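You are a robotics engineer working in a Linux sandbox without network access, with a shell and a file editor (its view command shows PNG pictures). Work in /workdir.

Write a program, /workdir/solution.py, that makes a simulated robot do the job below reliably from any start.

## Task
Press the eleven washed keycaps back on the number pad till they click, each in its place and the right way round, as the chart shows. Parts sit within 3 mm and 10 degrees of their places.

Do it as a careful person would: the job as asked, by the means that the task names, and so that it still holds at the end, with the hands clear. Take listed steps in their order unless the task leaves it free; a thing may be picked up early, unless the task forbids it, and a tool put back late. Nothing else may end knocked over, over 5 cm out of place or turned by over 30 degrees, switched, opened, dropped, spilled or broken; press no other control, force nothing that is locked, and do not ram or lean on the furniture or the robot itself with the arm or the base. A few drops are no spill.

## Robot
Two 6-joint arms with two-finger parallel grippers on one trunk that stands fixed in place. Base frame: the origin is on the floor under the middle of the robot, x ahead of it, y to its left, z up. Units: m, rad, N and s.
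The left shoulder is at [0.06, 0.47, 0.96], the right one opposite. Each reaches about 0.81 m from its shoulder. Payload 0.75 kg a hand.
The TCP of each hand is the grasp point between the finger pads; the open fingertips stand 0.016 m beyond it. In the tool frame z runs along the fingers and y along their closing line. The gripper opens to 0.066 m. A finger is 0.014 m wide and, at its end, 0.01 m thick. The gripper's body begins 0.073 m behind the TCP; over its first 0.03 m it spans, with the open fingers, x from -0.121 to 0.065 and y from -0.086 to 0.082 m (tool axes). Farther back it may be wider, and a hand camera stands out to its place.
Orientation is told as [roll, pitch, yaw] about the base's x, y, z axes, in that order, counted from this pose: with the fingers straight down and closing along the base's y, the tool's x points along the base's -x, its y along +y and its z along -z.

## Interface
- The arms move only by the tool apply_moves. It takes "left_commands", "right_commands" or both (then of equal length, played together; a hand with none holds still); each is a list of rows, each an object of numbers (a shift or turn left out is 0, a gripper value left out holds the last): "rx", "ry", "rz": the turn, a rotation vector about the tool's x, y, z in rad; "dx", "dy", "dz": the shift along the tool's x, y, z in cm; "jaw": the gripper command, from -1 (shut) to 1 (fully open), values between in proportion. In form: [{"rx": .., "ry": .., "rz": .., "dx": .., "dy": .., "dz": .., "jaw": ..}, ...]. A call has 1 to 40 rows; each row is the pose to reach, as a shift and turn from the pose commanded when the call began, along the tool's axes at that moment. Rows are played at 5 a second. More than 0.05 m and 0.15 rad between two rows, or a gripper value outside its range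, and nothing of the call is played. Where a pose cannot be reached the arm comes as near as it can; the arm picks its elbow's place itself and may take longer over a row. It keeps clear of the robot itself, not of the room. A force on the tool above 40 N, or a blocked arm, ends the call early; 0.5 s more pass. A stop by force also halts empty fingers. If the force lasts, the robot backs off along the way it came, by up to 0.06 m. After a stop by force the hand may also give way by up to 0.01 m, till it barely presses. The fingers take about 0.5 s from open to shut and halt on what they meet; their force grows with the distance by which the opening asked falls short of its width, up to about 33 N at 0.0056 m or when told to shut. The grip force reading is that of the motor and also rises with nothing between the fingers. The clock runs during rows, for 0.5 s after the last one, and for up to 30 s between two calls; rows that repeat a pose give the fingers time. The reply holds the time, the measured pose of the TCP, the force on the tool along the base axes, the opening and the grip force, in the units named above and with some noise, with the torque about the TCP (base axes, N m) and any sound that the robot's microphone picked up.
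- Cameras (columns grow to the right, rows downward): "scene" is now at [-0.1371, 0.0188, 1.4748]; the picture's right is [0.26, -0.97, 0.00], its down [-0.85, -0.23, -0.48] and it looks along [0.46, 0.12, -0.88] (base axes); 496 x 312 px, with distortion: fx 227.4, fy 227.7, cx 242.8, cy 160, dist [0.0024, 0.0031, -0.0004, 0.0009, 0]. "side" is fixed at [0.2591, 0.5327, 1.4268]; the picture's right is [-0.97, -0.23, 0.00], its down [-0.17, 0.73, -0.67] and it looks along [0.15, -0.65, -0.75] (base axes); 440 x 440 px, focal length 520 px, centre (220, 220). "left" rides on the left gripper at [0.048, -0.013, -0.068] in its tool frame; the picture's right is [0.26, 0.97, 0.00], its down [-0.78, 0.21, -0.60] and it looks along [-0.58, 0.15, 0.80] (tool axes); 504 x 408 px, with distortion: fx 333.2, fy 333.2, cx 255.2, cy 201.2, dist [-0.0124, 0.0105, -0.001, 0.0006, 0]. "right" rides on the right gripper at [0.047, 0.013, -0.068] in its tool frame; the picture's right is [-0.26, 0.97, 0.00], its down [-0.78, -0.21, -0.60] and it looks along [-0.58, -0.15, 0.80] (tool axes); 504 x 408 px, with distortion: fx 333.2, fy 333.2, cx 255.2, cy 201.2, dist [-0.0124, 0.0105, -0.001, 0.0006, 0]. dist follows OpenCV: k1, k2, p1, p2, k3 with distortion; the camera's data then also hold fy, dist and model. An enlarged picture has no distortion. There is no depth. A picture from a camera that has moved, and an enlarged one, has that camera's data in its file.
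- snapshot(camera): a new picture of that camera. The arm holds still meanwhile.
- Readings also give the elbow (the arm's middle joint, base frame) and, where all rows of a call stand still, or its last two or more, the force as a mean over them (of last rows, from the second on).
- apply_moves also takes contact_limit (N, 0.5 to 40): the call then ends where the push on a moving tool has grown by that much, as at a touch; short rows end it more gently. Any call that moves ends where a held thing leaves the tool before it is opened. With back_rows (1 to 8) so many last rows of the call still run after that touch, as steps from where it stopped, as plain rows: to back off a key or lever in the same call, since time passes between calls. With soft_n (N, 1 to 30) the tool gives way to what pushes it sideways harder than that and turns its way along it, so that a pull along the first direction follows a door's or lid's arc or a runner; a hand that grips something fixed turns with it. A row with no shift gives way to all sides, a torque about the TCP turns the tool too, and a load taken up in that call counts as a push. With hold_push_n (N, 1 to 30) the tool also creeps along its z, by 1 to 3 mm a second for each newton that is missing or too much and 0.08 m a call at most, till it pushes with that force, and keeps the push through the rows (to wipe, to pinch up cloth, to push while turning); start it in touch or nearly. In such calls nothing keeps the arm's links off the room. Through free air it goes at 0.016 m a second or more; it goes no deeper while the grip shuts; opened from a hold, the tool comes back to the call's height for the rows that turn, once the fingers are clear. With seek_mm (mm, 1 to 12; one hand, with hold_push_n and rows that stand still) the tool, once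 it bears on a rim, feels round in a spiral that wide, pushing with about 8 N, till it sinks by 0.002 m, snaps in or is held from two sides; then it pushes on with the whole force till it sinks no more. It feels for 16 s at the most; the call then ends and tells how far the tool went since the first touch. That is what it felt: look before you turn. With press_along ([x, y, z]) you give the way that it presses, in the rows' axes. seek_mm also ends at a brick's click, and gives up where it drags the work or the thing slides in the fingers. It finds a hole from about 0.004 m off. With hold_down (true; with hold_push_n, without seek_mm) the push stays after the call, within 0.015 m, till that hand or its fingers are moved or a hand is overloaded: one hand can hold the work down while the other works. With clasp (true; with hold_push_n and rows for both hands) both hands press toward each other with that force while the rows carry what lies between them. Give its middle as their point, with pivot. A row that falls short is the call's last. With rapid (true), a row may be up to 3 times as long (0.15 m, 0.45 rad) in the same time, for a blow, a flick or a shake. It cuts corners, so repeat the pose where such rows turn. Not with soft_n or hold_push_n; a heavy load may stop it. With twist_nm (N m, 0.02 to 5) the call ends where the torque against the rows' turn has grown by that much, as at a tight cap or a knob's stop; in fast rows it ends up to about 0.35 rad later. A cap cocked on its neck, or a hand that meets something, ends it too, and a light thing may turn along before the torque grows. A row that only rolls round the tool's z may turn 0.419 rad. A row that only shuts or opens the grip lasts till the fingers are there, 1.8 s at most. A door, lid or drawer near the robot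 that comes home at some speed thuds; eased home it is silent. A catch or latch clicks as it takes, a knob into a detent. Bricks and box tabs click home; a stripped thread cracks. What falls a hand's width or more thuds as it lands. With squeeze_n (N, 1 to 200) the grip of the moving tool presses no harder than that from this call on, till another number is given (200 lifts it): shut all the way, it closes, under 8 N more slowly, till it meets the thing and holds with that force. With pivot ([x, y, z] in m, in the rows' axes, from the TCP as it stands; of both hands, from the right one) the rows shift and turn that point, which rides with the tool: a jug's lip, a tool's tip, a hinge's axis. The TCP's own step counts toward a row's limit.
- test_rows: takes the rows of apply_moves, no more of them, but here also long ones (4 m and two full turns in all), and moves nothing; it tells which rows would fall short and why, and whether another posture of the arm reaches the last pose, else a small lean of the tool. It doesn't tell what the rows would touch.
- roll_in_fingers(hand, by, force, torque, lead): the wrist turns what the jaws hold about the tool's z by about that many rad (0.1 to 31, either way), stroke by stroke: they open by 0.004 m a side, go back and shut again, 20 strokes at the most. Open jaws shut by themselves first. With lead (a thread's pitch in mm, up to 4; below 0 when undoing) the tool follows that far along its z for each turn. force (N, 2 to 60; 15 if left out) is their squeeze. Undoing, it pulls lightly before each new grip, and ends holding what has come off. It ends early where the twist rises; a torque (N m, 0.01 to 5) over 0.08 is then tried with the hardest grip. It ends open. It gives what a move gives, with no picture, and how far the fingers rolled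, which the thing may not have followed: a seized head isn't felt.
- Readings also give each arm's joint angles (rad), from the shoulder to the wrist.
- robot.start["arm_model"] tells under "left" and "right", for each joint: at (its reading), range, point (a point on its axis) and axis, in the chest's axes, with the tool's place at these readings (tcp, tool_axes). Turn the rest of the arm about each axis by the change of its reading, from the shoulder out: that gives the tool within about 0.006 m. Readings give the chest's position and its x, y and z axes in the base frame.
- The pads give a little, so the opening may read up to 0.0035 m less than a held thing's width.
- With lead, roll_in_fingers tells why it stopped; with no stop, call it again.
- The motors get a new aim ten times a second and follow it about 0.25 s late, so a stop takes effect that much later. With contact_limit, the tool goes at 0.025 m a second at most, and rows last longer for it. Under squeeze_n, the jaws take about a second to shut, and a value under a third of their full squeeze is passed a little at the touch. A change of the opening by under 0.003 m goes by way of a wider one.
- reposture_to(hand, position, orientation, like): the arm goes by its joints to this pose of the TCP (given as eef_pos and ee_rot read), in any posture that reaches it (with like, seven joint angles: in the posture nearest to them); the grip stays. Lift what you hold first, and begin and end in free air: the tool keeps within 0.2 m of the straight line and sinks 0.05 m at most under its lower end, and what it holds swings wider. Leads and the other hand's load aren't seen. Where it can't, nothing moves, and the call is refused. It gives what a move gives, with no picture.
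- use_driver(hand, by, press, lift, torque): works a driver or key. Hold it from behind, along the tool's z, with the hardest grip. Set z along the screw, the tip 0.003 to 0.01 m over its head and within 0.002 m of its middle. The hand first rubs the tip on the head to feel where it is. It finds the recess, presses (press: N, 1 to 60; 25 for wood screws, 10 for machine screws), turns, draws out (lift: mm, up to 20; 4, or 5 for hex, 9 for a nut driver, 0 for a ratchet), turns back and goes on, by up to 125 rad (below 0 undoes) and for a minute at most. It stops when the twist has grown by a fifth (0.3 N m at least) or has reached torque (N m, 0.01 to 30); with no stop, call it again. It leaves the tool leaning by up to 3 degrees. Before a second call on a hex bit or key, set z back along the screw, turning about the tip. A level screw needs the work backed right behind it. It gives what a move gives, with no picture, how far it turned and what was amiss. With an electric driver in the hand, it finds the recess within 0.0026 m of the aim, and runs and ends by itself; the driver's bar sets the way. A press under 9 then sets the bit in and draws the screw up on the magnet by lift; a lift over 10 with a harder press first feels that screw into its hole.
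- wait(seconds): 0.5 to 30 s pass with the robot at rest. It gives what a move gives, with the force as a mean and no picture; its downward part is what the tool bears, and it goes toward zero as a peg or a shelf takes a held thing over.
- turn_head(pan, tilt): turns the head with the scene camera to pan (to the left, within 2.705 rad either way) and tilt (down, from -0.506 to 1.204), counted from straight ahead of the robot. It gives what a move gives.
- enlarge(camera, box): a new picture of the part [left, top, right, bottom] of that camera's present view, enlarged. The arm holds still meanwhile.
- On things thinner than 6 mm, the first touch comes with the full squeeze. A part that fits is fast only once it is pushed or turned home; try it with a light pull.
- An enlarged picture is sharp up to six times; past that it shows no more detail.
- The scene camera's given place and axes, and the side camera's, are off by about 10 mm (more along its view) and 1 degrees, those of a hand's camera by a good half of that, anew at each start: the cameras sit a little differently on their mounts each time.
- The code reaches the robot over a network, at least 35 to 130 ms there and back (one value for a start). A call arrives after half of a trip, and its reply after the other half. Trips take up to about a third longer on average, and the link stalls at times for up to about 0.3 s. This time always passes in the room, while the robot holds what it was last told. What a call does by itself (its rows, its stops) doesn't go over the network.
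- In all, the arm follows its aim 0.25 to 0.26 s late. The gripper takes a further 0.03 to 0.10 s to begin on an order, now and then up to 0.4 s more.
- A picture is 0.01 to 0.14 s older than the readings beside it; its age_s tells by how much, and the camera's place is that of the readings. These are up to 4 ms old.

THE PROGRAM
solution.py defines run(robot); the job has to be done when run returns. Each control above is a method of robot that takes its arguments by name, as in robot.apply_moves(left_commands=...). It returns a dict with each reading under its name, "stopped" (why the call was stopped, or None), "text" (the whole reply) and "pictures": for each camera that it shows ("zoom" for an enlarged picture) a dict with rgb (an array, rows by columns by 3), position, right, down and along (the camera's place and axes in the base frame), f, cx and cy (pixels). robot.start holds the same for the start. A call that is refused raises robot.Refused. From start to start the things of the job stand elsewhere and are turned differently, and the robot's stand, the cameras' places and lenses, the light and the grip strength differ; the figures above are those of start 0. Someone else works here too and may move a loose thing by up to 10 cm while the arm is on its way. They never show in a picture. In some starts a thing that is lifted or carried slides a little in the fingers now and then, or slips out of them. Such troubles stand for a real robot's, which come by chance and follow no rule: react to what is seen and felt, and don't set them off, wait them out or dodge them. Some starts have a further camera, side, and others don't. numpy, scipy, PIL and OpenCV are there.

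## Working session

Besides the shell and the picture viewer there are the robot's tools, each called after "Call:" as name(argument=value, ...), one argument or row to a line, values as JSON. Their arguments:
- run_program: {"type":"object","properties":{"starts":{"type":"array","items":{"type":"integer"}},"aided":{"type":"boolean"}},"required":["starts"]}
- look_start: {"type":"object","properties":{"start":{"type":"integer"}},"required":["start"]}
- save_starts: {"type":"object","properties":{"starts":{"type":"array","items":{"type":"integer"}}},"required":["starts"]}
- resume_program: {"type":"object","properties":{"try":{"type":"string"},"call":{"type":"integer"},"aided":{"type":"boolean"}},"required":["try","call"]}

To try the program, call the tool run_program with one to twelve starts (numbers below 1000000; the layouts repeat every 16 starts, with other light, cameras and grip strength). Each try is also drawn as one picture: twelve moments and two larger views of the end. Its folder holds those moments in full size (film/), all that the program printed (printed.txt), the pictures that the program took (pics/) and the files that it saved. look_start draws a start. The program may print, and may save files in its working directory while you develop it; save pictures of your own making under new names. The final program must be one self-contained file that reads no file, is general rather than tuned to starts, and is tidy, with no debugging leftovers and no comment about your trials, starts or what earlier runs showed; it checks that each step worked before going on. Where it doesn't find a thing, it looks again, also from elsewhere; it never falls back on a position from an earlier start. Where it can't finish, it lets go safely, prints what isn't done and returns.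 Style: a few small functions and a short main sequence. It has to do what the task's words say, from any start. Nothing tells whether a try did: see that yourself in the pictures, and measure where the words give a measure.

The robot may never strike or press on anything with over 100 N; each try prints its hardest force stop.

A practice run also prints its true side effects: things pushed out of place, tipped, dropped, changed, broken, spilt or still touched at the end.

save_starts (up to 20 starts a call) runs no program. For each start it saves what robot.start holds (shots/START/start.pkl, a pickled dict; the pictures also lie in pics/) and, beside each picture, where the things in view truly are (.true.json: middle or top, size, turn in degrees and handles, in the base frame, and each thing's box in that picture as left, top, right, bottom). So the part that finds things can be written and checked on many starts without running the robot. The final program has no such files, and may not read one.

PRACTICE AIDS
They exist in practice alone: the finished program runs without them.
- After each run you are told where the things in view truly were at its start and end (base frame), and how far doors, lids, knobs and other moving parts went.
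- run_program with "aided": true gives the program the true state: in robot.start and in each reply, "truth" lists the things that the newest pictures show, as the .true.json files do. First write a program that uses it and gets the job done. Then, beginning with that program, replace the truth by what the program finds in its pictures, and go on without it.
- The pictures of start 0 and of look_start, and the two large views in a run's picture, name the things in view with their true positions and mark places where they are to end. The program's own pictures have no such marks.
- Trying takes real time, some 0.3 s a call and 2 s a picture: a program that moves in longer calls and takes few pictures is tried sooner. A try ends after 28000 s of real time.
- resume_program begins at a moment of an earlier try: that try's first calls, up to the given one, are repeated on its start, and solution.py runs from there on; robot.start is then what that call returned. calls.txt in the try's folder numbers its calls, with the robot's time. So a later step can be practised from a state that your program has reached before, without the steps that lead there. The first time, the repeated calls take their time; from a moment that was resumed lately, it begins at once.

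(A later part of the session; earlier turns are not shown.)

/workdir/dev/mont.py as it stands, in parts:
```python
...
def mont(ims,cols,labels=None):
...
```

Call:
run_program(
  starts=[214,215,216,217,218,219,220,221,222,223],
  aided=false,
)

```text
start 214: the program ran to its end; ended at 989 s after 604 calls; force stops 0; side effects: none; picture: runs/033_start214/film.png
truly, at the start (base frame, m): number pad middle [0.479, 0.083, 0.754], turned -94.0 degrees; nine keycap middle [0.463, 0.194, 0.746], turned 138.0 degrees; eight keycap middle [0.47, 0.285, 0.746], turned -85.0 degrees; seven keycap middle [0.427, 0.0, 0.746], turned -96.0 degrees; six keycap middle [0.36, -0.051, 0.746], turned -90.0 degrees; five keycap middle [0.416, 0.215, 0.746], turned -177.0 degrees; four keycap middle [0.385, 0.122, 0.746], turned -10.0 degrees; three keycap middle [0.466, 0.358, 0.746], turned -100.0 degrees; two keycap middle [0.405, -0.111, 0.746], turned 120.0 degrees; one keycap middle [0.517, 0.207, 0.746], turned -90.0 degrees; point keycap middle [0.428, 0.288, 0.746], turned -83.0 degrees; zero keycap middle [0.55, -0.017, 0.746], turned 90.0 degrees; new memory stick middle [0.38, 0.43, 0.763], turned -90.0 degrees; new memory stick middle [0.42, 0.43, 0.763], turned -90.0 degrees; small gold heatsink middle [0.518, 0.34, 0.747], turned -82.0 degrees; new clock cell middle [0.483, 0.414, 0.758], turned -90.0 degrees
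truly, at the end (base frame, m): number pad middle [0.48, 0.082, 0.754], turned -94.0 degrees; nine keycap middle [0.494, 0.072, 0.763], turned -94.0 degrees; eight keycap middle [0.495, 0.091, 0.763], turned -94.0 degrees; seven keycap middle [0.497, 0.11, 0.763], turned -94.0 degrees; six keycap middle [0.475, 0.073, 0.763], turned -95.0 degrees; five keycap middle [0.476, 0.092, 0.763], turned -94.0 degrees; four keycap middle [0.478, 0.111, 0.763], turned -94.0 degrees; three keycap middle [0.456, 0.074, 0.763], turned -94.0 degrees; two keycap middle [0.457, 0.093, 0.763], turned -95.0 degrees; one keycap middle [0.459, 0.112, 0.763], turned -97.0 degrees; point keycap middle [0.437, 0.076, 0.763], turned -94.0 degrees; zero keycap middle [0.439, 0.104, 0.763], turned -93.0 degrees; new memory stick middle [0.38, 0.43, 0.763], turned -90.0 degrees; new memory stick middle [0.42, 0.43, 0.763], turned -90.0 degrees; new clock cell middle [0.483, 0.414, 0.758], turned -90.0 degrees; red graphics card middle [0.54, 0.473, 0.786], turned -90.0 degrees
advance('.',): it is not where it was
advance('.',): it is not where it was
advance('.',): it is not where it was
advance('.',): it is not where it was
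advance('.',): it is not where it was
advance('.',): it is not where it was
advance('.',): it is not where it was
advance('4',): the cap does not lie on its stem
Not pressed on: none

start 215: the program ran to its end; ended at 838 s after 533 calls; force stops 0; side effects: none; picture: runs/033_start215/film.png
truly, at the start (base frame, m): number pad middle [0.374, -0.084, 0.754], turned -94.0 degrees; nine keycap middle [0.4, 0.077, 0.746], turned -97.0 degrees; eight keycap middle [0.325, 0.068, 0.746], turned -68.0 degrees; seven keycap middle [0.481, -0.091, 0.746], turned -126.0 degrees; six keycap middle [0.315, -0.248, 0.746], turned 119.0 degrees; five keycap middle [0.259, -0.013, 0.746], turned -2.0 degrees; four keycap middle [0.261, -0.062, 0.746], turned -121.0 degrees; three keycap middle [0.301, 0.158, 0.746], turned 177.0 degrees; two keycap middle [0.26, -0.17, 0.746], turned -74.0 degrees; one keycap middle [0.468, -0.02, 0.746], turned -58.0 degrees; point keycap middle [0.45, 0.088, 0.746], turned 165.0 degrees; zero keycap middle [0.47, -0.162, 0.746], turned -106.0 degrees; small gold heatsink middle [0.418, 0.19, 0.747], turned -82.0 degrees; new memory stick middle [0.32, 0.28, 0.763], turned -90.0 degrees; new clock cell middle [0.383, 0.264, 0.758], turned -90.0 degrees; new memory stick middle [0.28, 0.28, 0.763], turned -90.0 degrees
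truly, at the end (base frame, m): number pad middle [0.372, -0.087, 0.754], turned -92.0 degrees; nine keycap middle [0.386, -0.097, 0.763], turned -92.0 degrees; eight keycap middle [0.387, -0.078, 0.763], turned -87.0 degrees; seven keycap middle [0.388, -0.059, 0.763], turned -94.0 degrees; six keycap middle [0.367, -0.096, 0.763], turned -92.0 degrees; five keycap middle [0.368, -0.077, 0.763], turned -93.0 degrees; four keycap middle [0.369, -0.058, 0.763], turned -92.0 degrees; three keycap middle [0.348, -0.095, 0.763], turned -92.0 degrees; two keycap middle [0.349, -0.076, 0.763], turned -90.0 degrees; one keycap middle [0.35, -0.057, 0.763], turned -93.0 degrees; point keycap middle [0.329, -0.095, 0.763], turned -92.0 degrees; zero keycap middle [0.33, -0.066, 0.763], turned -92.0 degrees; new memory stick middle [0.28, 0.28, 0.763], turned -90.0 degrees; new memory stick middle [0.32, 0.28, 0.763], turned -90.0 degrees; red graphics card middle [0.44, 0.323, 0.786], turned -90.0 degrees; new clock cell middle [0.383, 0.264, 0.758], turned -90.0 degrees
advance('5',): stopped in row 4 (right hand): the held thing left the tool; the commanded pose is now the measured one
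advance('2',): stopped in row 6 (right hand): the held thing left the tool; the commanded pose is now the measured one
Not pressed on: none

start 216: the program ran to its end; ended at 903 s after 570 calls; force stops 0; side effects: none; picture: runs/033_start216/film.png
truly, at the start (base frame, m): number pad middle [0.348, -0.07, 0.754], turned -94.0 degrees; nine keycap middle [0.494, -0.005, 0.746], turned 107.0 degrees; eight keycap middle [0.371, 0.203, 0.746], turned 24.0 degrees; seven keycap middle [0.37, -0.169, 0.746], turned -100.0 degrees; six keycap middle [0.275, -0.195, 0.746], turned -54.0 degrees; five keycap middle [0.452, -0.005, 0.746], turned 82.0 degrees; four keycap middle [0.323, -0.177, 0.746], turned -55.0 degrees; three keycap middle [0.294, 0.157, 0.746], turned 131.0 degrees; two keycap middle [0.283, -0.256, 0.746], turned -14.0 degrees; one keycap middle [0.383, 0.065, 0.746], turned 147.0 degrees; point keycap middle [0.426, 0.114, 0.746], turned -109.0 degrees; zero keycap middle [0.496, -0.113, 0.746], turned 124.0 degrees; small gold heatsink middle [0.418, 0.19, 0.747], turned -82.0 degrees; new clock cell middle [0.383, 0.264, 0.758], turned -90.0 degrees; new memory stick middle [0.32, 0.28, 0.763], turned -90.0 degrees; blue network card middle [0.472, 0.256, 0.786], turned -90.0 degrees
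truly, at the end (base frame, m): number pad middle [0.347, -0.07, 0.754], turned -94.0 degrees; nine keycap middle [0.361, -0.081, 0.763], turned -94.0 degrees; eight keycap middle [0.362, -0.062, 0.763], turned -95.0 degrees; seven keycap middle [0.363, -0.043, 0.763], turned -93.0 degrees; six keycap middle [0.342, -0.08, 0.763], turned -94.0 degrees; five keycap middle [0.343, -0.061, 0.763], turned -94.0 degrees; four keycap middle [0.344, -0.042, 0.763], turned -94.0 degrees; three keycap middle [0.323, -0.078, 0.763], turned -95.0 degrees; two keycap middle [0.324, -0.059, 0.763], turned -94.0 degrees; one keycap middle [0.325, -0.04, 0.763], turned -94.0 degrees; point keycap middle [0.304, -0.077, 0.763], turned -93.0 degrees; zero keycap middle [0.306, -0.049, 0.763], turned -94.0 degrees; new memory stick middle [0.28, 0.28, 0.763], turned -90.0 degrees; new memory stick middle [0.32, 0.28, 0.763], turned -90.0 degrees; red graphics card middle [0.44, 0.323, 0.786], turned -90.0 degrees; new clock cell middle [0.383, 0.264, 0.758], turned -90.0 degrees
advance('4',): the cap does not lie on its stem
advance('4',): stopped in row 19 (right hand): the held thing left the tool; the commanded pose is now the measured one
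advance('4',): the cap does not lie on its stem
advance('3',): the cap does not click
Not pressed on: none

start 217: the program ran to its end; ended at 715 s after 448 calls; force stops 0; side effects: none; picture: runs/033_start217/film.png
truly, at the start (base frame, m): number pad middle [0.368, 0.03, 0.754], turned -90.0 degrees; nine keycap middle [0.306, 0.118, 0.746], turned -149.0 degrees; eight keycap middle [0.49, 0.197, 0.746], turned -55.0 degrees; seven keycap middle [0.264, 0.011, 0.746], turned 56.0 degrees; six keycap middle [0.319, -0.103, 0.746], turned -154.0 degrees; five keycap middle [0.248, 0.079, 0.746], turned 17.0 degrees; four keycap middle [0.321, -0.062, 0.746], turned -103.0 degrees; three keycap middle [0.363, 0.175, 0.746], turned 174.0 degrees; two keycap middle [0.266, -0.055, 0.746], turned 112.0 degrees; one keycap middle [0.464, 0.02, 0.746], turned -24.0 degrees; point keycap middle [0.502, 0.145, 0.746], turned -73.0 degrees; zero keycap middle [0.524, -0.103, 0.746], turned -149.0 degrees; small gold heatsink middle [0.418, 0.29, 0.747], turned -82.0 degrees; blue network card middle [0.471, 0.356, 0.786], turned -90.0 degrees; new clock cell middle [0.383, 0.364, 0.758], turned -90.0 degrees; new memory stick middle [0.32, 0.38, 0.763], turned -90.0 degrees
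truly, at the end (base frame, m): number pad middle [0.367, 0.029, 0.754], turned -90.0 degrees; nine keycap middle [0.382, 0.019, 0.763], turned -90.0 degrees; eight keycap middle [0.382, 0.038, 0.763], turned -90.0 degrees; seven keycap middle [0.382, 0.057, 0.763], turned -90.0 degrees; six keycap middle [0.363, 0.019, 0.763], turned -90.0 degrees; five keycap middle [0.363, 0.038, 0.763], turned -90.0 degrees; four keycap middle [0.363, 0.057, 0.763], turned -90.0 degrees; three keycap middle [0.344, 0.019, 0.763], turned -91.0 degrees; two keycap middle [0.344, 0.038, 0.763], turned -90.0 degrees; one keycap middle [0.344, 0.057, 0.763], turned -92.0 degrees; point keycap middle [0.325, 0.019, 0.763], turned -95.0 degrees; zero keycap middle [0.325, 0.048, 0.763], turned -88.0 degrees; new memory stick middle [0.28, 0.38, 0.763], turned -90.0 degrees; new memory stick middle [0.32, 0.38, 0.763], turned -90.0 degrees; red graphics card middle [0.44, 0.423, 0.786], turned -90.0 degrees; new clock cell middle [0.383, 0.364, 0.758], turned -90.0 degrees
advance('0',): the cap does not click
Not pressed on: none

start 218: the program ran to its end; ended at 923 s after 585 calls; force stops 0; side effects: none; picture: runs/033_start218/film.png
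truly, at the start (base frame, m): number pad middle [0.537, -0.025, 0.754], turned -74.0 degrees; nine keycap middle [0.644, 0.074, 0.746], turned 94.0 degrees; eight keycap middle [0.421, 0.043, 0.746], turned -79.0 degrees; seven keycap middle [0.51, -0.15, 0.746], turned 153.0 degrees; six keycap middle [0.5, -0.197, 0.746], turned -57.0 degrees; five keycap middle [0.441, -0.045, 0.746], turned -177.0 degrees; four keycap middle [0.427, -0.096, 0.746], turned 17.0 degrees; three keycap middle [0.534, 0.174, 0.746], turned -80.0 degrees; two keycap middle [0.422, -0.163, 0.746], turned -44.0 degrees; one keycap middle [0.518, 0.101, 0.746], turned -132.0 degrees; point keycap middle [0.486, 0.162, 0.746], turned 138.0 degrees; zero keycap middle [0.622, -0.135, 0.746], turned 150.0 degrees; new memory stick middle [0.43, 0.33, 0.763], turned -90.0 degrees; new memory stick middle [0.47, 0.33, 0.763], turned -90.0 degrees; small gold heatsink middle [0.568, 0.24, 0.747], turned -82.0 degrees
truly, at the end (base frame, m): number pad middle [0.534, -0.027, 0.754], turned -73.0 degrees; nine keycap middle [0.551, -0.031, 0.763], turned -73.0 degrees; eight keycap middle [0.546, -0.013, 0.763], turned -76.0 degrees; seven keycap middle [0.54, 0.005, 0.763], turned -80.0 degrees; six keycap middle [0.533, -0.037, 0.763], turned -77.0 degrees; five keycap middle [0.527, -0.019, 0.763], turned -73.0 degrees; four keycap middle [0.522, 0.0, 0.763], turned -75.0 degrees; three keycap middle [0.515, -0.042, 0.763], turned -74.0 degrees; two keycap middle [0.509, -0.024, 0.763], turned -74.0 degrees; one keycap middle [0.504, -0.006, 0.763], turned -73.0 degrees; point keycap middle [0.497, -0.048, 0.763], turned -72.0 degrees; zero keycap middle [0.488, -0.021, 0.763], turned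 -72.0 degrees; new memory stick middle [0.43, 0.33, 0.763], turned -90.0 degrees; new memory stick middle [0.47, 0.33, 0.763], turned -90.0 degrees; new clock cell middle [0.533, 0.314, 0.758], turned -90.0 degrees; red graphics card middle [0.59, 0.373, 0.786], turned -90.0 degrees
advance('5',): stopped in row 4 (right hand): the held thing left the tool; the commanded pose is now the measured one
advance('5',): stopped in row 4 (right hand): the held thing left the tool; the commanded pose is now the measured one
Not pressed on: none

start 219: the program ran to its end; ended at 836 s after 533 calls; force stops 0; side effects: none; picture: runs/033_start219/film.png
truly, at the start (base frame, m): number pad middle [0.5, -0.156, 0.754], turned -2.0 degrees; nine keycap middle [0.499, -0.036, 0.746], turned -124.0 degrees; eight keycap middle [0.514, 0.049, 0.746], turned -136.0 degrees; seven keycap middle [0.37, -0.225, 0.746], turned -46.0 degrees; six keycap middle [0.476, -0.301, 0.746], turned 20.0 degrees; five keycap middle [0.313, -0.014, 0.746], turned 158.0 degrees; four keycap middle [0.421, -0.161, 0.746], turned 78.0 degrees; three keycap middle [0.367, 0.105, 0.746], turned 71.0 degrees; two keycap middle [0.327, -0.161, 0.746], turned -97.0 degrees; one keycap middle [0.379, -0.094, 0.746], turned -56.0 degrees; point keycap middle [0.558, 0.085, 0.746], turned -62.0 degrees; zero keycap middle [0.551, -0.273, 0.746], turned -169.0 degrees; small gold heatsink middle [0.468, 0.14, 0.747], turned -82.0 degrees; new memory stick middle [0.37, 0.23, 0.763], turned -90.0 degrees; new memory stick middle [0.33, 0.23, 0.763], turned -90.0 degrees; new clock cell middle [0.433, 0.214, 0.758], turned -90.0 degrees
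truly, at the end (base frame, m): number pad middle [0.503, -0.156, 0.754], turned -5.0 degrees; nine keycap middle [0.514, -0.142, 0.763], turned -5.0 degrees; eight keycap middle [0.495, -0.141, 0.763], turned -6.0 degrees; seven keycap middle [0.476, -0.139, 0.763], turned -4.0 degrees; six keycap middle [0.512, -0.161, 0.763], turned 2.0 degrees; five keycap middle [0.493, -0.16, 0.763], turned -5.0 degrees; four keycap middle [0.474, -0.158, 0.763], turned -5.0 degrees; three keycap middle [0.511, -0.18, 0.763], turned -3.0 degrees; two keycap middle [0.492, -0.179, 0.763], turned -1.0 degrees; one keycap middle [0.473, -0.177, 0.763], turned -4.0 degrees; point keycap middle [0.509, -0.199, 0.763], turned -4.0 degrees; zero keycap middle [0.481, -0.197, 0.763], turned -4.0 degrees; new memory stick middle [0.33, 0.23, 0.763], turned -90.0 degrees; new memory stick middle [0.37, 0.23, 0.763], turned -90.0 degrees; red graphics card middle [0.49, 0.273, 0.786], turned -90.0 degrees; new clock cell middle [0.433, 0.214, 0.758], turned -90.0 degrees
Not pressed on: none

start 220: the program ran to its end; ended at 958 s after 608 calls; force stops 0; side effects: none; picture: runs/033_start220/film.png
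truly, at the start (base frame, m): number pad middle [0.499, -0.011, 0.754], turned -100.0 degrees; nine keycap middle [0.596, 0.126, 0.746], turned -4.0 degrees; eight keycap middle [0.514, 0.148, 0.746], turned 63.0 degrees; seven keycap middle [0.405, -0.076, 0.746], turned 101.0 degrees; six keycap middle [0.454, -0.189, 0.746], turned -60.0 degrees; five keycap middle [0.402, -0.021, 0.746], turned 29.0 degrees; four keycap middle [0.373, -0.124, 0.746], turned -27.0 degrees; three keycap middle [0.426, 0.208, 0.746], turned -78.0 degrees; two keycap middle [0.505, -0.182, 0.746], turned 56.0 degrees; one keycap middle [0.483, 0.078, 0.746], turned -155.0 degrees; point keycap middle [0.473, 0.22, 0.746], turned 108.0 degrees; zero keycap middle [0.531, -0.126, 0.746], turned 164.0 degrees; new memory stick middle [0.38, 0.33, 0.763], turned -90.0 degrees; new memory stick middle [0.42, 0.33, 0.763], turned -90.0 degrees; small gold heatsink middle [0.518, 0.24, 0.747], turned -82.0 degrees; new clock cell middle [0.483, 0.314, 0.758], turned -90.0 degrees
truly, at the end (base frame, m): number pad middle [0.495, -0.014, 0.754], turned -97.0 degrees; nine keycap middle [0.509, -0.025, 0.763], turned -93.0 degrees; eight keycap middle [0.511, -0.006, 0.763], turned -93.0 degrees; seven keycap middle [0.514, 0.013, 0.763], turned -97.0 degrees; six keycap middle [0.49, -0.023, 0.763], turned -97.0 degrees; five keycap middle [0.492, -0.004, 0.763], turned -97.0 degrees; four keycap middle [0.495, 0.015, 0.763], turned -96.0 degrees; three keycap middle [0.471, -0.02, 0.763], turned -97.0 degrees; two keycap middle [0.474, -0.001, 0.763], turned -97.0 degrees; one keycap middle [0.476, 0.017, 0.763], turned -96.0 degrees; point keycap middle [0.452, -0.018, 0.763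], turned -98.0 degrees; zero keycap middle [0.456, 0.011, 0.763], turned -98.0 degrees; new memory stick middle [0.38, 0.33, 0.763], turned -90.0 degrees; new memory stick middle [0.42, 0.33, 0.763], turned -90.0 degrees; red graphics card middle [0.54, 0.373, 0.786], turned -90.0 degrees; new clock cell middle [0.483, 0.314, 0.758], turned -90.0 degrees
advance('8',): out of reach
advance('2',): the cap does not click
Not pressed on: none

start 221: the program ran to its end; ended at 642 s after 428 calls; force stops 0; side effects: none; picture: runs/033_start221/film.png
truly, at the start (base frame, m): number pad middle [0.418, 0.08, 0.754], turned -90.0 degrees; nine keycap middle [0.484, 0.241, 0.746], turned -112.0 degrees; eight keycap middle [0.315, 0.281, 0.746], turned 17.0 degrees; seven keycap middle [0.379, -0.063, 0.746], turned -169.0 degrees; six keycap middle [0.417, -0.119, 0.746], turned 148.0 degrees; five keycap middle [0.414, 0.256, 0.746], turned 25.0 degrees; four keycap middle [0.305, 0.096, 0.746], turned -164.0 degrees; three keycap middle [0.456, 0.187, 0.746], turned 1.0 degrees; two keycap middle [0.336, -0.054, 0.746], turned 104.0 degrees; one keycap middle [0.318, 0.022, 0.746], turned 51.0 degrees; point keycap middle [0.554, 0.267, 0.746], turned 26.0 degrees; zero keycap middle [0.539, 0.107, 0.746], turned 55.0 degrees; small gold heatsink middle [0.468, 0.34, 0.747], turned -82.0 degrees; new memory stick middle [0.33, 0.43, 0.763], turned -90.0 degrees; new memory stick middle [0.37, 0.43, 0.763], turned -90.0 degrees; new clock cell middle [0.433, 0.414, 0.758], turned -90.0 degrees
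truly, at the end (base frame, m): number pad middle [0.417, 0.079, 0.754], turned -90.0 degrees; nine keycap middle [0.432, 0.069, 0.763], turned -89.0 degrees; eight keycap middle [0.432, 0.088, 0.763], turned -91.0 degrees; seven keycap middle [0.432, 0.107, 0.763], turned -90.0 degrees; six keycap middle [0.413, 0.069, 0.763], turned -84.0 degrees; five keycap middle [0.413, 0.088, 0.763], turned -90.0 degrees; four keycap middle [0.413, 0.107, 0.763], turned -90.0 degrees; three keycap middle [0.394, 0.069, 0.763], turned -90.0 degrees; two keycap middle [0.394, 0.088, 0.763], turned -91.0 degrees; one keycap middle [0.394, 0.107, 0.763], turned -90.0 degrees; point keycap middle [0.375, 0.069, 0.763], turned -95.0 degrees; zero keycap middle [0.375, 0.098, 0.763], turned -90.0 degrees; new memory stick middle [0.33, 0.43, 0.763], turned -90.0 degrees; new memory stick middle [0.37, 0.43, 0.763], turned -90.0 degrees; new clock cell middle [0.433, 0.414, 0.758], turned -90.0 degrees; red graphics card middle [0.49, 0.473, 0.786], turned -90.0 degrees
advance('8',): stopped in row 6 (left hand): the held thing left the tool; the commanded pose is now the measured one
Not pressed on: none

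start 222: the program ran to its end; ended at 730 s after 492 calls; force stops 0; side effects: none; picture: runs/033_start222/film.png
truly, at the start (base frame, m): number pad middle [0.42, 0.104, 0.754], turned -87.0 degrees; nine keycap middle [0.528, 0.227, 0.746], turned -129.0 degrees; eight keycap middle [0.487, 0.185, 0.746], turned -119.0 degrees; seven keycap middle [0.471, 0.022, 0.746], turned -74.0 degrees; six keycap middle [0.302, 0.026, 0.746], turned -145.0 degrees; five keycap middle [0.372, 0.215, 0.746], turned -134.0 degrees; four keycap middle [0.379, -0.028, 0.746], turned -134.0 degrees; three keycap middle [0.409, 0.308, 0.746], turned -79.0 degrees; two keycap middle [0.475, -0.023, 0.746], turned 115.0 degrees; one keycap middle [0.319, 0.139, 0.746], turned -87.0 degrees; point keycap middle [0.475, 0.257, 0.746], turned -81.0 degrees; zero keycap middle [0.522, -0.02, 0.746], turned -65.0 degrees; small gold heatsink middle [0.468, 0.34, 0.747], turned -82.0 degrees; new clock cell middle [0.433, 0.414, 0.758], turned -90.0 degrees; new memory stick middle [0.37, 0.43, 0.763], turned -90.0 degrees; blue network card middle [0.521, 0.406, 0.786], turned -90.0 degrees
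truly, at the end (base frame, m): number pad middle [0.419, 0.104, 0.754], turned -86.0 degrees; nine keycap middle [0.434, 0.096, 0.763], turned -93.0 degrees; eight keycap middle [0.433, 0.115, 0.763], turned -87.0 degrees; seven keycap middle [0.432, 0.134, 0.763], turned -86.0 degrees; six keycap middle [0.415, 0.095, 0.763], turned -86.0 degrees; five keycap middle [0.414, 0.114, 0.763], turned -86.0 degrees; four keycap middle [0.413, 0.133, 0.763], turned -85.0 degrees; three keycap middle [0.396, 0.093, 0.763], turned -86.0 degrees; two keycap middle [0.395, 0.112, 0.763], turned -86.0 degrees; one keycap middle [0.394, 0.131, 0.763], turned -86.0 degrees; point keycap middle [0.377, 0.092, 0.763], turned -84.0 degrees; zero keycap middle [0.375, 0.121, 0.763], turned -89.0 degrees; new memory stick middle [0.33, 0.43, 0.763], turned -90.0 degrees; new memory stick middle [0.37, 0.43, 0.763], turned -90.0 degrees; new clock cell middle [0.433, 0.414, 0.758], turned -90.0 degrees; red graphics card middle [0.49, 0.473, 0.786], turned -90.0 degrees
advance('5',): the cap does not lie on its stem
advance('9',): the cap does not click
advance('8',): the cap does not click
Not pressed on: none

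start 223: the program ran to its end; ended at 825 s after 538 calls; force stops 0; side effects: none; picture: runs/033_start223/film.png
truly, at the start (base frame, m): number pad middle [0.366, 0.076, 0.754], turned -91.0 degrees; nine keycap middle [0.392, 0.156, 0.746], turned -51.0 degrees; eight keycap middle [0.457, 0.167, 0.746], turned -166.0 degrees; seven keycap middle [0.504, 0.021, 0.746], turned 111.0 degrees; six keycap middle [0.406, -0.099, 0.746], turned 10.0 degrees; five keycap middle [0.277, 0.101, 0.746], turned 16.0 degrees; four keycap middle [0.364, -0.067, 0.746], turned 148.0 degrees; three keycap middle [0.251, 0.198, 0.746], turned 76.0 degrees; two keycap middle [0.291, -0.008, 0.746], turned -81.0 degrees; one keycap middle [0.333, 0.185, 0.746], turned 104.0 degrees; point keycap middle [0.319, 0.235, 0.746], turned -162.0 degrees; zero keycap middle [0.364, -0.016, 0.746], turned -172.0 degrees; small gold heatsink middle [0.418, 0.34, 0.747], turned -82.0 degrees; new clock cell middle [0.383, 0.414, 0.758], turned -90.0 degrees; new memory stick middle [0.32, 0.43, 0.763], turned -90.0 degrees; blue network card middle [0.471, 0.406, 0.786], turned -90.0 degrees
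truly, at the end (base frame, m): number pad middle [0.365, 0.076, 0.754], turned -91.0 degrees; nine keycap middle [0.38, 0.066, 0.763], turned -92.0 degrees; eight keycap middle [0.38, 0.085, 0.763], turned -91.0 degrees; seven keycap middle [0.381, 0.104, 0.763], turned -91.0 degrees; six keycap middle [0.361, 0.067, 0.763], turned -91.0 degrees; five keycap middle [0.361, 0.086, 0.763], turned -91.0 degrees; four keycap middle [0.362, 0.105, 0.763], turned -91.0 degrees; three keycap middle [0.342, 0.067, 0.763], turned -91.0 degrees; two keycap middle [0.342, 0.086, 0.763], turned -91.0 degrees; one keycap middle [0.343, 0.105, 0.763], turned -91.0 degrees; point keycap middle [0.323, 0.067, 0.763], turned -93.0 degrees; zero keycap middle [0.323, 0.096, 0.763], turned -91.0 degrees; new memory stick middle [0.28, 0.43, 0.763], turned -90.0 degrees; new memory stick middle [0.32, 0.43, 0.763], turned -90.0 degrees; new clock cell middle [0.383, 0.414, 0.758], turned -90.0 degrees; red graphics card middle [0.44, 0.473, 0.786], turned -90.0 degrees
advance('7',): it is not where it was
advance('1',): stopped in row 4 (left hand): the held thing left the tool; the commanded pose is now the measured one
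advance('1',): stopped in row 6 (left hand): the held thing left the tool; the commanded pose is now the measured one
advance('1',): stopped in row 4 (left hand): the held thing left the tool; the commanded pose is now the measured one
Not pressed on: none
```

```bash
cd /workdir; cp solution.py out/final_v3.py; cp -r src out/src_v7; ls runs/033_start214/pics | wc -l; ls runs/033_start214/pics | head -8; cut -c1-170 runs/033_start214/calls.txt | sed -n 60,75p; cat dev/mont.py; cat src/60_looking.py
```

```text
442
000_left.json
000_left.png
000_right.json
000_right.png
000_scene.json
000_scene.png
000_side.json
000_side.png
60 121.8 s enlarge
61 126.1 s apply_moves
62 126.2 s enlarge
63 129.4 s apply_moves
64 129.6 s enlarge
65 134.5 s apply_moves
66 139.0 s apply_moves
67 139.1 s enlarge
68 143.1 s apply_moves
69 143.2 s enlarge
70 147.1 s apply_moves
71 147.2 s enlarge
72 150.6 s apply_moves
73 150.7 s enlarge
74 153.9 s apply_moves
75 154.0 s enlarge
import sys,cv2,numpy as np
def mont(ims,cols,labels=None):
    H=max(i.shape[0] for i in ims); W=max(i.shape[1] for i in ims)
    rows=(len(ims)+cols-1)//cols
    out=np.zeros((H*rows,W*cols,3),np.uint8)
    for k,i in enumerate(ims):
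        if i.ndim==2: i=cv2.cvtColor(i,cv2.COLOR_GRAY2BGR)
        y,x=k//cols*H,k%cols*W
        out[y:y+i.shape[0],x:x+i.shape[1]]=i
        if labels: cv2.putText(out,str(labels[k]),(x+3,y+14),0,.45,(0,255,255),1)
    return out
if __name__=='__main__':
    cv2.imwrite(sys.argv[1],mont([cv2.imread(f) for f in sys.argv[3:]],int(sys.argv[2]),[f.split('/')[-1] for f in sys.argv[3:]]))
# ---------------------------------------------------------------- looking

def measure(world, arm, name, fit, start):
    """Fits a thing from `start` and, if fit(...) accepts it, learns from that. Gives its pose in the room."""
    for _ in range(2):
        expected = world.expect(arm, name)
        result = fit(expected[0], expected[1], start)
        if result is not None and surprise(expected, result[0]) < 5:
            world.learn(expected, *result)
            return arm.camera @ result[0]
        result = fit(start, spread(4, 8), start)
        if result is None or tilt_of(arm.camera @ result[0]) > .2:
            return None
        start = result[0]
        world.put(name, arm.camera @ start)
    return None


def measure_pad(world, arm, view, start, least):
    """As measure, where at least that many of the pad's marks, and most of those in sight, must agree."""
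    def fit(guess, doubt, start):
        pose, doubt, seen = fit_pad(view, world.seated, guess, doubt, start)
        good = sum(likeness > .75 for likeness in seen.values())
        return (pose, doubt) if good >= max(least, .7 * len(seen)) else None

    return measure(world, arm, 'pad', fit, start)


def measure_cap(world, arm, view, name, start):
    def fit(guess, doubt, start):
        pose, doubt, likeness = fit_cap(view, name, guess, doubt, start)
        return (pose, doubt) if likeness > .95 else None

    return measure(world, arm, name, fit, start)


def look_at_pad(world, arm):
    return arm.look(rectangle(world.pose('pad') @ shift(*PAD_MIDDLE), PAD_HALF + 2))


def see_pad(world, arm, view, reaches=(0, 6, 45)):
    """The pad's pose if it is about where it is expected, else None."""
    for reach in reaches:
        start = world.expect(arm, 'pad')[0]
        if reach:
            start = search_pad(view, start, reach, world.seated, range(-reach, reach + 1, 2))[1]
        pose = measure_pad(world, arm, view, start, 3 + reach // 15)
        if pose is not None:
            return pose
    return None


def see_cap(world, arm, name):
    """A cap's pose if it stands about where it is expected, else None."""
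    view = arm.look(rectangle(world.pose(name), (20, 20)))
    found = search_caps(view, world.expect(arm, name)[0], 16, [name], range(-20, 21, 5), 30)
    return measure_cap(world, arm, view, name, found[0][2]) if found else None


def locate_cap(view, name, guess, reach=9):
    """A cap's pose near `guess`, which may be off by a tilt as well: (likeness, pose)."""
    pose, _, likeness = fit_cap(view, name, guess, spread(5, 1.5))
    best = likeness, pose
    for tilt in ((0, 0), (.2, 0), (-.2, 0), (0, .2), (0, -.2), (.45, 0), (-.45, 0), (0, .45), (0, -.45)):
        if best[0] > .98:
            break
        plane = guess @ twist([*tilt, 0, 0, 0, 0])
        for _, _, pose in search_caps(view, plane, reach, [name], range(-24, 25, 8), 30)[:1]:
            for _ in range(2):
                pose, _, likeness = fit_cap(view, name, guess, spread(15, 3), pose)
            best = max(best, (likeness, pose), key=lambda trial: trial[0])
    return best


def see_held(arm):
    """Notes how the cap sits between the fingers, and raises if it isn't seen there."""
    view = arm.look(rectangle(arm.pose @ arm.held, (14, 14)))
    likeness, pose = locate_cap(view, arm.holding, arm.in_camera @ arm.held)
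    held = inv(arm.in_camera) @ pose
    if likeness < .88 or abs(held[1, 3]) > 3.5 or norm((held - arm.held)[:3, 3]) > 8:
        raise Setback('the cap is not seen to sit between the fingers')
    arm.held = held


def identify(view, names, rough):
    """Which of these legends lies at a rough pose: (likeness, name, pose)."""
    trials = sorted((trial for name in names for trial in search_caps(view, rough, 1.5, [name], ALL_ROUND, 28)[:1]),
                    key=lambda trial: -trial[0])
    fits = [(name, *fit_cap(view, name, start, spread([1, 1, 8], [3, 3, 1.5]))) for _, name, start in trials[:3]]
    return max(((likeness, name, pose) for name, pose, _, likeness in fits),
               key=lambda fit: fit[0], default=(0, '', rough))


def spot_caps(world, arm, point):
    """Looks around a point of the bench and notes the caps that stand there. Gives the picture."""
    view = arm.look(rectangle(shift(*point), (85, 85)))
    names = [name for name in CAPS if name not in {*world.seated, *world.askew, arm.holding}]
    for _, _, rough in search_caps(view, inv(arm.camera) @ shift(*point), 105, names, ALL_ROUND, 20, .66)[:8]:
        likeness, name, pose = identify(view, names, rough)
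        if likeness > .95 and not on_pad(world, (arm.camera @ pose)[:3, 3], 0):
            if name not in world.known:
                world.put(name, arm.camera @ pose)
            measure_cap(world, arm, view, name, pose)
    return view


def stations(world, around, reach):
    """Takes a camera over the bench, from `around` outward and then again from other sides; yields (arm, point)."""
    far = np.max(world.places, 0)[0] + 130
    for turn, offset in ((0, 0), (.7, 65)):
        points = [np.r_[around + step, world.bench + CAP_HEIGHT]
                  for step in product(np.arange(-390, 391, 130) + offset, repeat=2) if norm(step) < reach]
        points = [point for point in points if DECK_FRONT < point[0] < far]
        while points:
            point = points.pop(np.argmin([norm(point[:2] - around) + .5 * min(
                norm((point - arm.pose[:3, 3])[:2]) for arm in world.arms) for point in points]))
            arm = nearest_arm(world, point)
            if view_from(world, arm, point, 270, turn):
                yield arm, point


def find_caps(world):
    """Looks over the bench around the pad till all caps are found."""
    for arm, point in stations(world, carry(world.pose('pad'), PAD_MIDDLE)[:2], 400):
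        spot_caps(world, arm, point)
        if world.known.issuperset(CAPS):
            break


def on_pad(world, point, margin):
    return all(np.abs(carry(inv(world.pose('pad')), point) - PAD_MIDDLE)[:2] < PAD_HALF + margin)


def alike(pose, other):
    return pose[:3, 2] @ other[:3, 2] > .9


def see_askew(world, arm, name, point, reach, before=()):
    """Looks near a point for a cap that lies in any way, and notes it; tells whether it is there."""
    def favour(pose):
        buried = world.heights(carry(camera @ pose, filling(name)), ['pad', name]) < 0
        return .15 * any(alike(pose, start) for start in starts) - buried.mean()

    view, camera = arm.look(rectangle(shift(*point), (reach + half_size(name)[0] + 10,) * 2)), arm.camera
    starts = [inv(camera) @ pose for pose in before]
    likeness, pose = fit_askew(view, name, inv(camera) @ shift(*point), reach, favour, starts)
    world.askew.pop(name, None)
    if likeness > .68:
        world.askew[name] = camera @ pose
    return likeness > .68


def see_askew_again(world, arm, name, before):
    middle = carry(before, CAP_MIDDLE)
    if on_pad(world, middle, 15):
        world.nudge('pad')
        see_pad(world, arm, look_at_pad(world, arm), (0, 6))
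    return see_askew(world, arm, name, middle, 8, [before])


def make_sure(world, arm, name):
    """Looks from close by for the legend or the socket of what seems to be a cap; tells whether it shows."""
    seen = world.askew[name]
    middle = carry(seen, CAP_MIDDLE)
    along = (np.arctan2(seen[1, 2], seen[0, 2]) - bearing(arm, middle) + np.pi / 2) % np.pi - np.pi / 2
    for turn in along - np.sign(along) * np.array([0, np.pi / 2, np.pi]):
        view_from(world, arm, middle, 140, turn, (-.4, -.25))
        if see_askew_again(world, arm, name, seen):
            if abs(unit((inv(world.askew[name]) @ arm.camera)[:3, 3])[2]) > .4:
                return True
    world.askew.pop(name, None)
    return False


def spot_askew(world, arm, name, points):
    """Looks at each point for a cap that lies askew; tells whether it is found."""
    home = arm.pose
    for point in points:
        if see_askew(world, arm, name, point, 16):
            if make_sure(world, arm, name):
                return True
            travel(world, arm, home)
    return False


def find_on_bench(world, name, around, reach):
    """Looks over the bench for a cap, upright or askew; tells whether it is found."""
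    for arm, point in stations(world, around, reach):
        view = spot_caps(world, arm, point)
        if name in world.known:
            return True
        plane = shift(*point[:2], world.bench + 8)
        blobs = [carry(plane, blob) for blob in search_blobs(view, inv(arm.camera) @ plane, 84)]
        if spot_askew(world, arm, name, [blob for blob in blobs if world.heights(blob[None])[0] > 0][:4]):
            return True
    return False


def spot_pad(world, arm, point):
    """Looks around a point for the pad, at any height that the bench may have; tells whether it is there."""
    steps = np.sqrt(world.doubt[24, 24]) * 3 // 20
    pose = shift(*point)
    for reach in (130, 25):
        view = arm.look(rectangle(pose, (reach + 50, reach + 50)))
        camera = arm.camera
        ray = (pose - camera)[:3, 3] / (pose - camera)[2, 3]
        planes = [inv(camera) @ shift(*pose[:3, 3] + ray * (point[2] + 20 * step - pose[2, 3]))
                  for step in np.arange(-steps, steps + 1)]
        _, start = max((search_pad(view, plane, reach, world.seated, range(0, 360, 3)) for plane in planes),
                       key=lambda trial: trial[0])
        pose = camera @ start
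    start, _, seen = fit_pad(view, world.seated, start, spread(4, 15))
    if sum(likeness > .75 for likeness in seen.values()) < 9:
        return False
    world.put('pad', camera @ start)
    return measure_pad(world, arm, view, start, 9) is not None


def find_pad(world):
    """Looks for the pad from high above the bench: around its last place, or in front of the robot."""
    around = carry(world.pose('pad'), PAD_MIDDLE)[:2] if world.places else (430, 0)
    world.known.discard('pad')
    for turn, step in product((0, .8), ((0, 0), (-90, 0), (90, 0), (0, 130), (0, -130), (0, 260), (0, -260))):
        point = np.r_[np.add(around, step), world.bench + PAD_HEIGHT]
        arm = nearest_arm(world, point)
        if view_from(world, arm, point, 360, turn) and spot_pad(world, arm, point):
            return
    world.known.discard('pad')
    raise Missing('the pad is nowhere to be seen')


def find_fingers(world, arm):
    """Measures where the fingers are in the camera; the brightest of several pictures shows them on a light ground."""
    views = {}
    for aside, swing in ((130, .7), (105, -.7)):
        view_from(world, arm, world.pose('pad')[:3, 3] + (-30, arm.outward * aside, 0), 240)
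        home = arm.pose
        for width, turn in ((66, -swing), (66, 0), (42, 0), (42, swing)):
            pose = home @ twist([0, 0, turn, 0, 0, 0])
            arm.move(home if arm.posture(pose) is None else pose, width=width)
            view = arm.look()
            if width in views:
                view.gray = np.maximum(view.gray, views[width][0].gray)
            views[width] = view, arm.width
        pose, contrast = fit_fingers(list(views.values()), arm.in_camera)
        if contrast > .21:
            break
    arm.in_camera = pose


def calibrate(world, arm):
    """Learns the arm's errors from pictures of the pad."""
    find_fingers(world, arm)
    for distance, turn in ((210, 0), (170, 1.2), (140, -1.2)):
        if view_from(world, arm, carry(world.pose('pad'), PAD_MIDDLE), distance, turn):
            if see_pad(world, arm, look_at_pad(world, arm), (45,)) is None:
                find_pad(world)
```

```bash
cd /workdir; ls runs/033_start214/pics/*.png | sed -n 30,110p | xargs -n1 basename | tr '\n' ' '; python3 - <<'E'
import glob,cv2,sys
sys.path.insert(0,'dev')
from mont import mont
fs=sorted(glob.glob('runs/033_start214/pics/*.png'))[44:104]
ims=[cv2.resize(cv2.imread(f),(168,136),interpolation=cv2.INTER_AREA) for f in fs]
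cv2.imwrite('out/m.png',mont(ims,10,[f.split('/')[-1][:3] for f in fs]))
E
```

```text
077_zoom.png 079_zoom.png 082_zoom.png 086_zoom.png 088_zoom.png 091_zoom.png 093_zoom.png 095_zoom.png 099_zoom.png 101_zoom.png 104_zoom.png 107_zoom.png 110_zoom.png 113_zoom.png 116_zoom.png 118_zoom.png 120_zoom.png 123_zoom.png 125_zoom.png 130_zoom.png 132_zoom.png 141_zoom.png 153_zoom.png 155_zoom.png 164_zoom.png 171_zoom.png 175_zoom.png 176_zoom.png 179_zoom.png 180_zoom.png 182_zoom.png 183_zoom.png 187_zoom.png 188_zoom.png 200_zoom.png 202_zoom.png 204_zoom.png 206_zoom.png 209_zoom.png 211_zoom.png 213_zoom.png 215_zoom.png 217_zoom.png 220_zoom.png 222_zoom.png 224_zoom.png 226_zoom.png 228_zoom.png 229_zoom.png 230_zoom.png 232_zoom.png 233_zoom.png 235_zoom.png 238_zoom.png 240_zoom.png 247_zoom.png 249_zoom.png 250_zoom.png 253_zoom.png 254_zoom.png 257_zoom.png 258_zoom.png 263_zoom.png 264_zoom.png 271_zoom.png 273_zoom.png 277_zoom.png 281_zoom.png 282_zoom.png 285_zoom.png 286_zoom.png 288_zoom.png 289_zoom.png 291_zoom.png 292_zoom.png 294_zoom.png 295_zoom.png 299_zoom.png 300_zoom.png 302_zoom.png 303_zoom.png 
```

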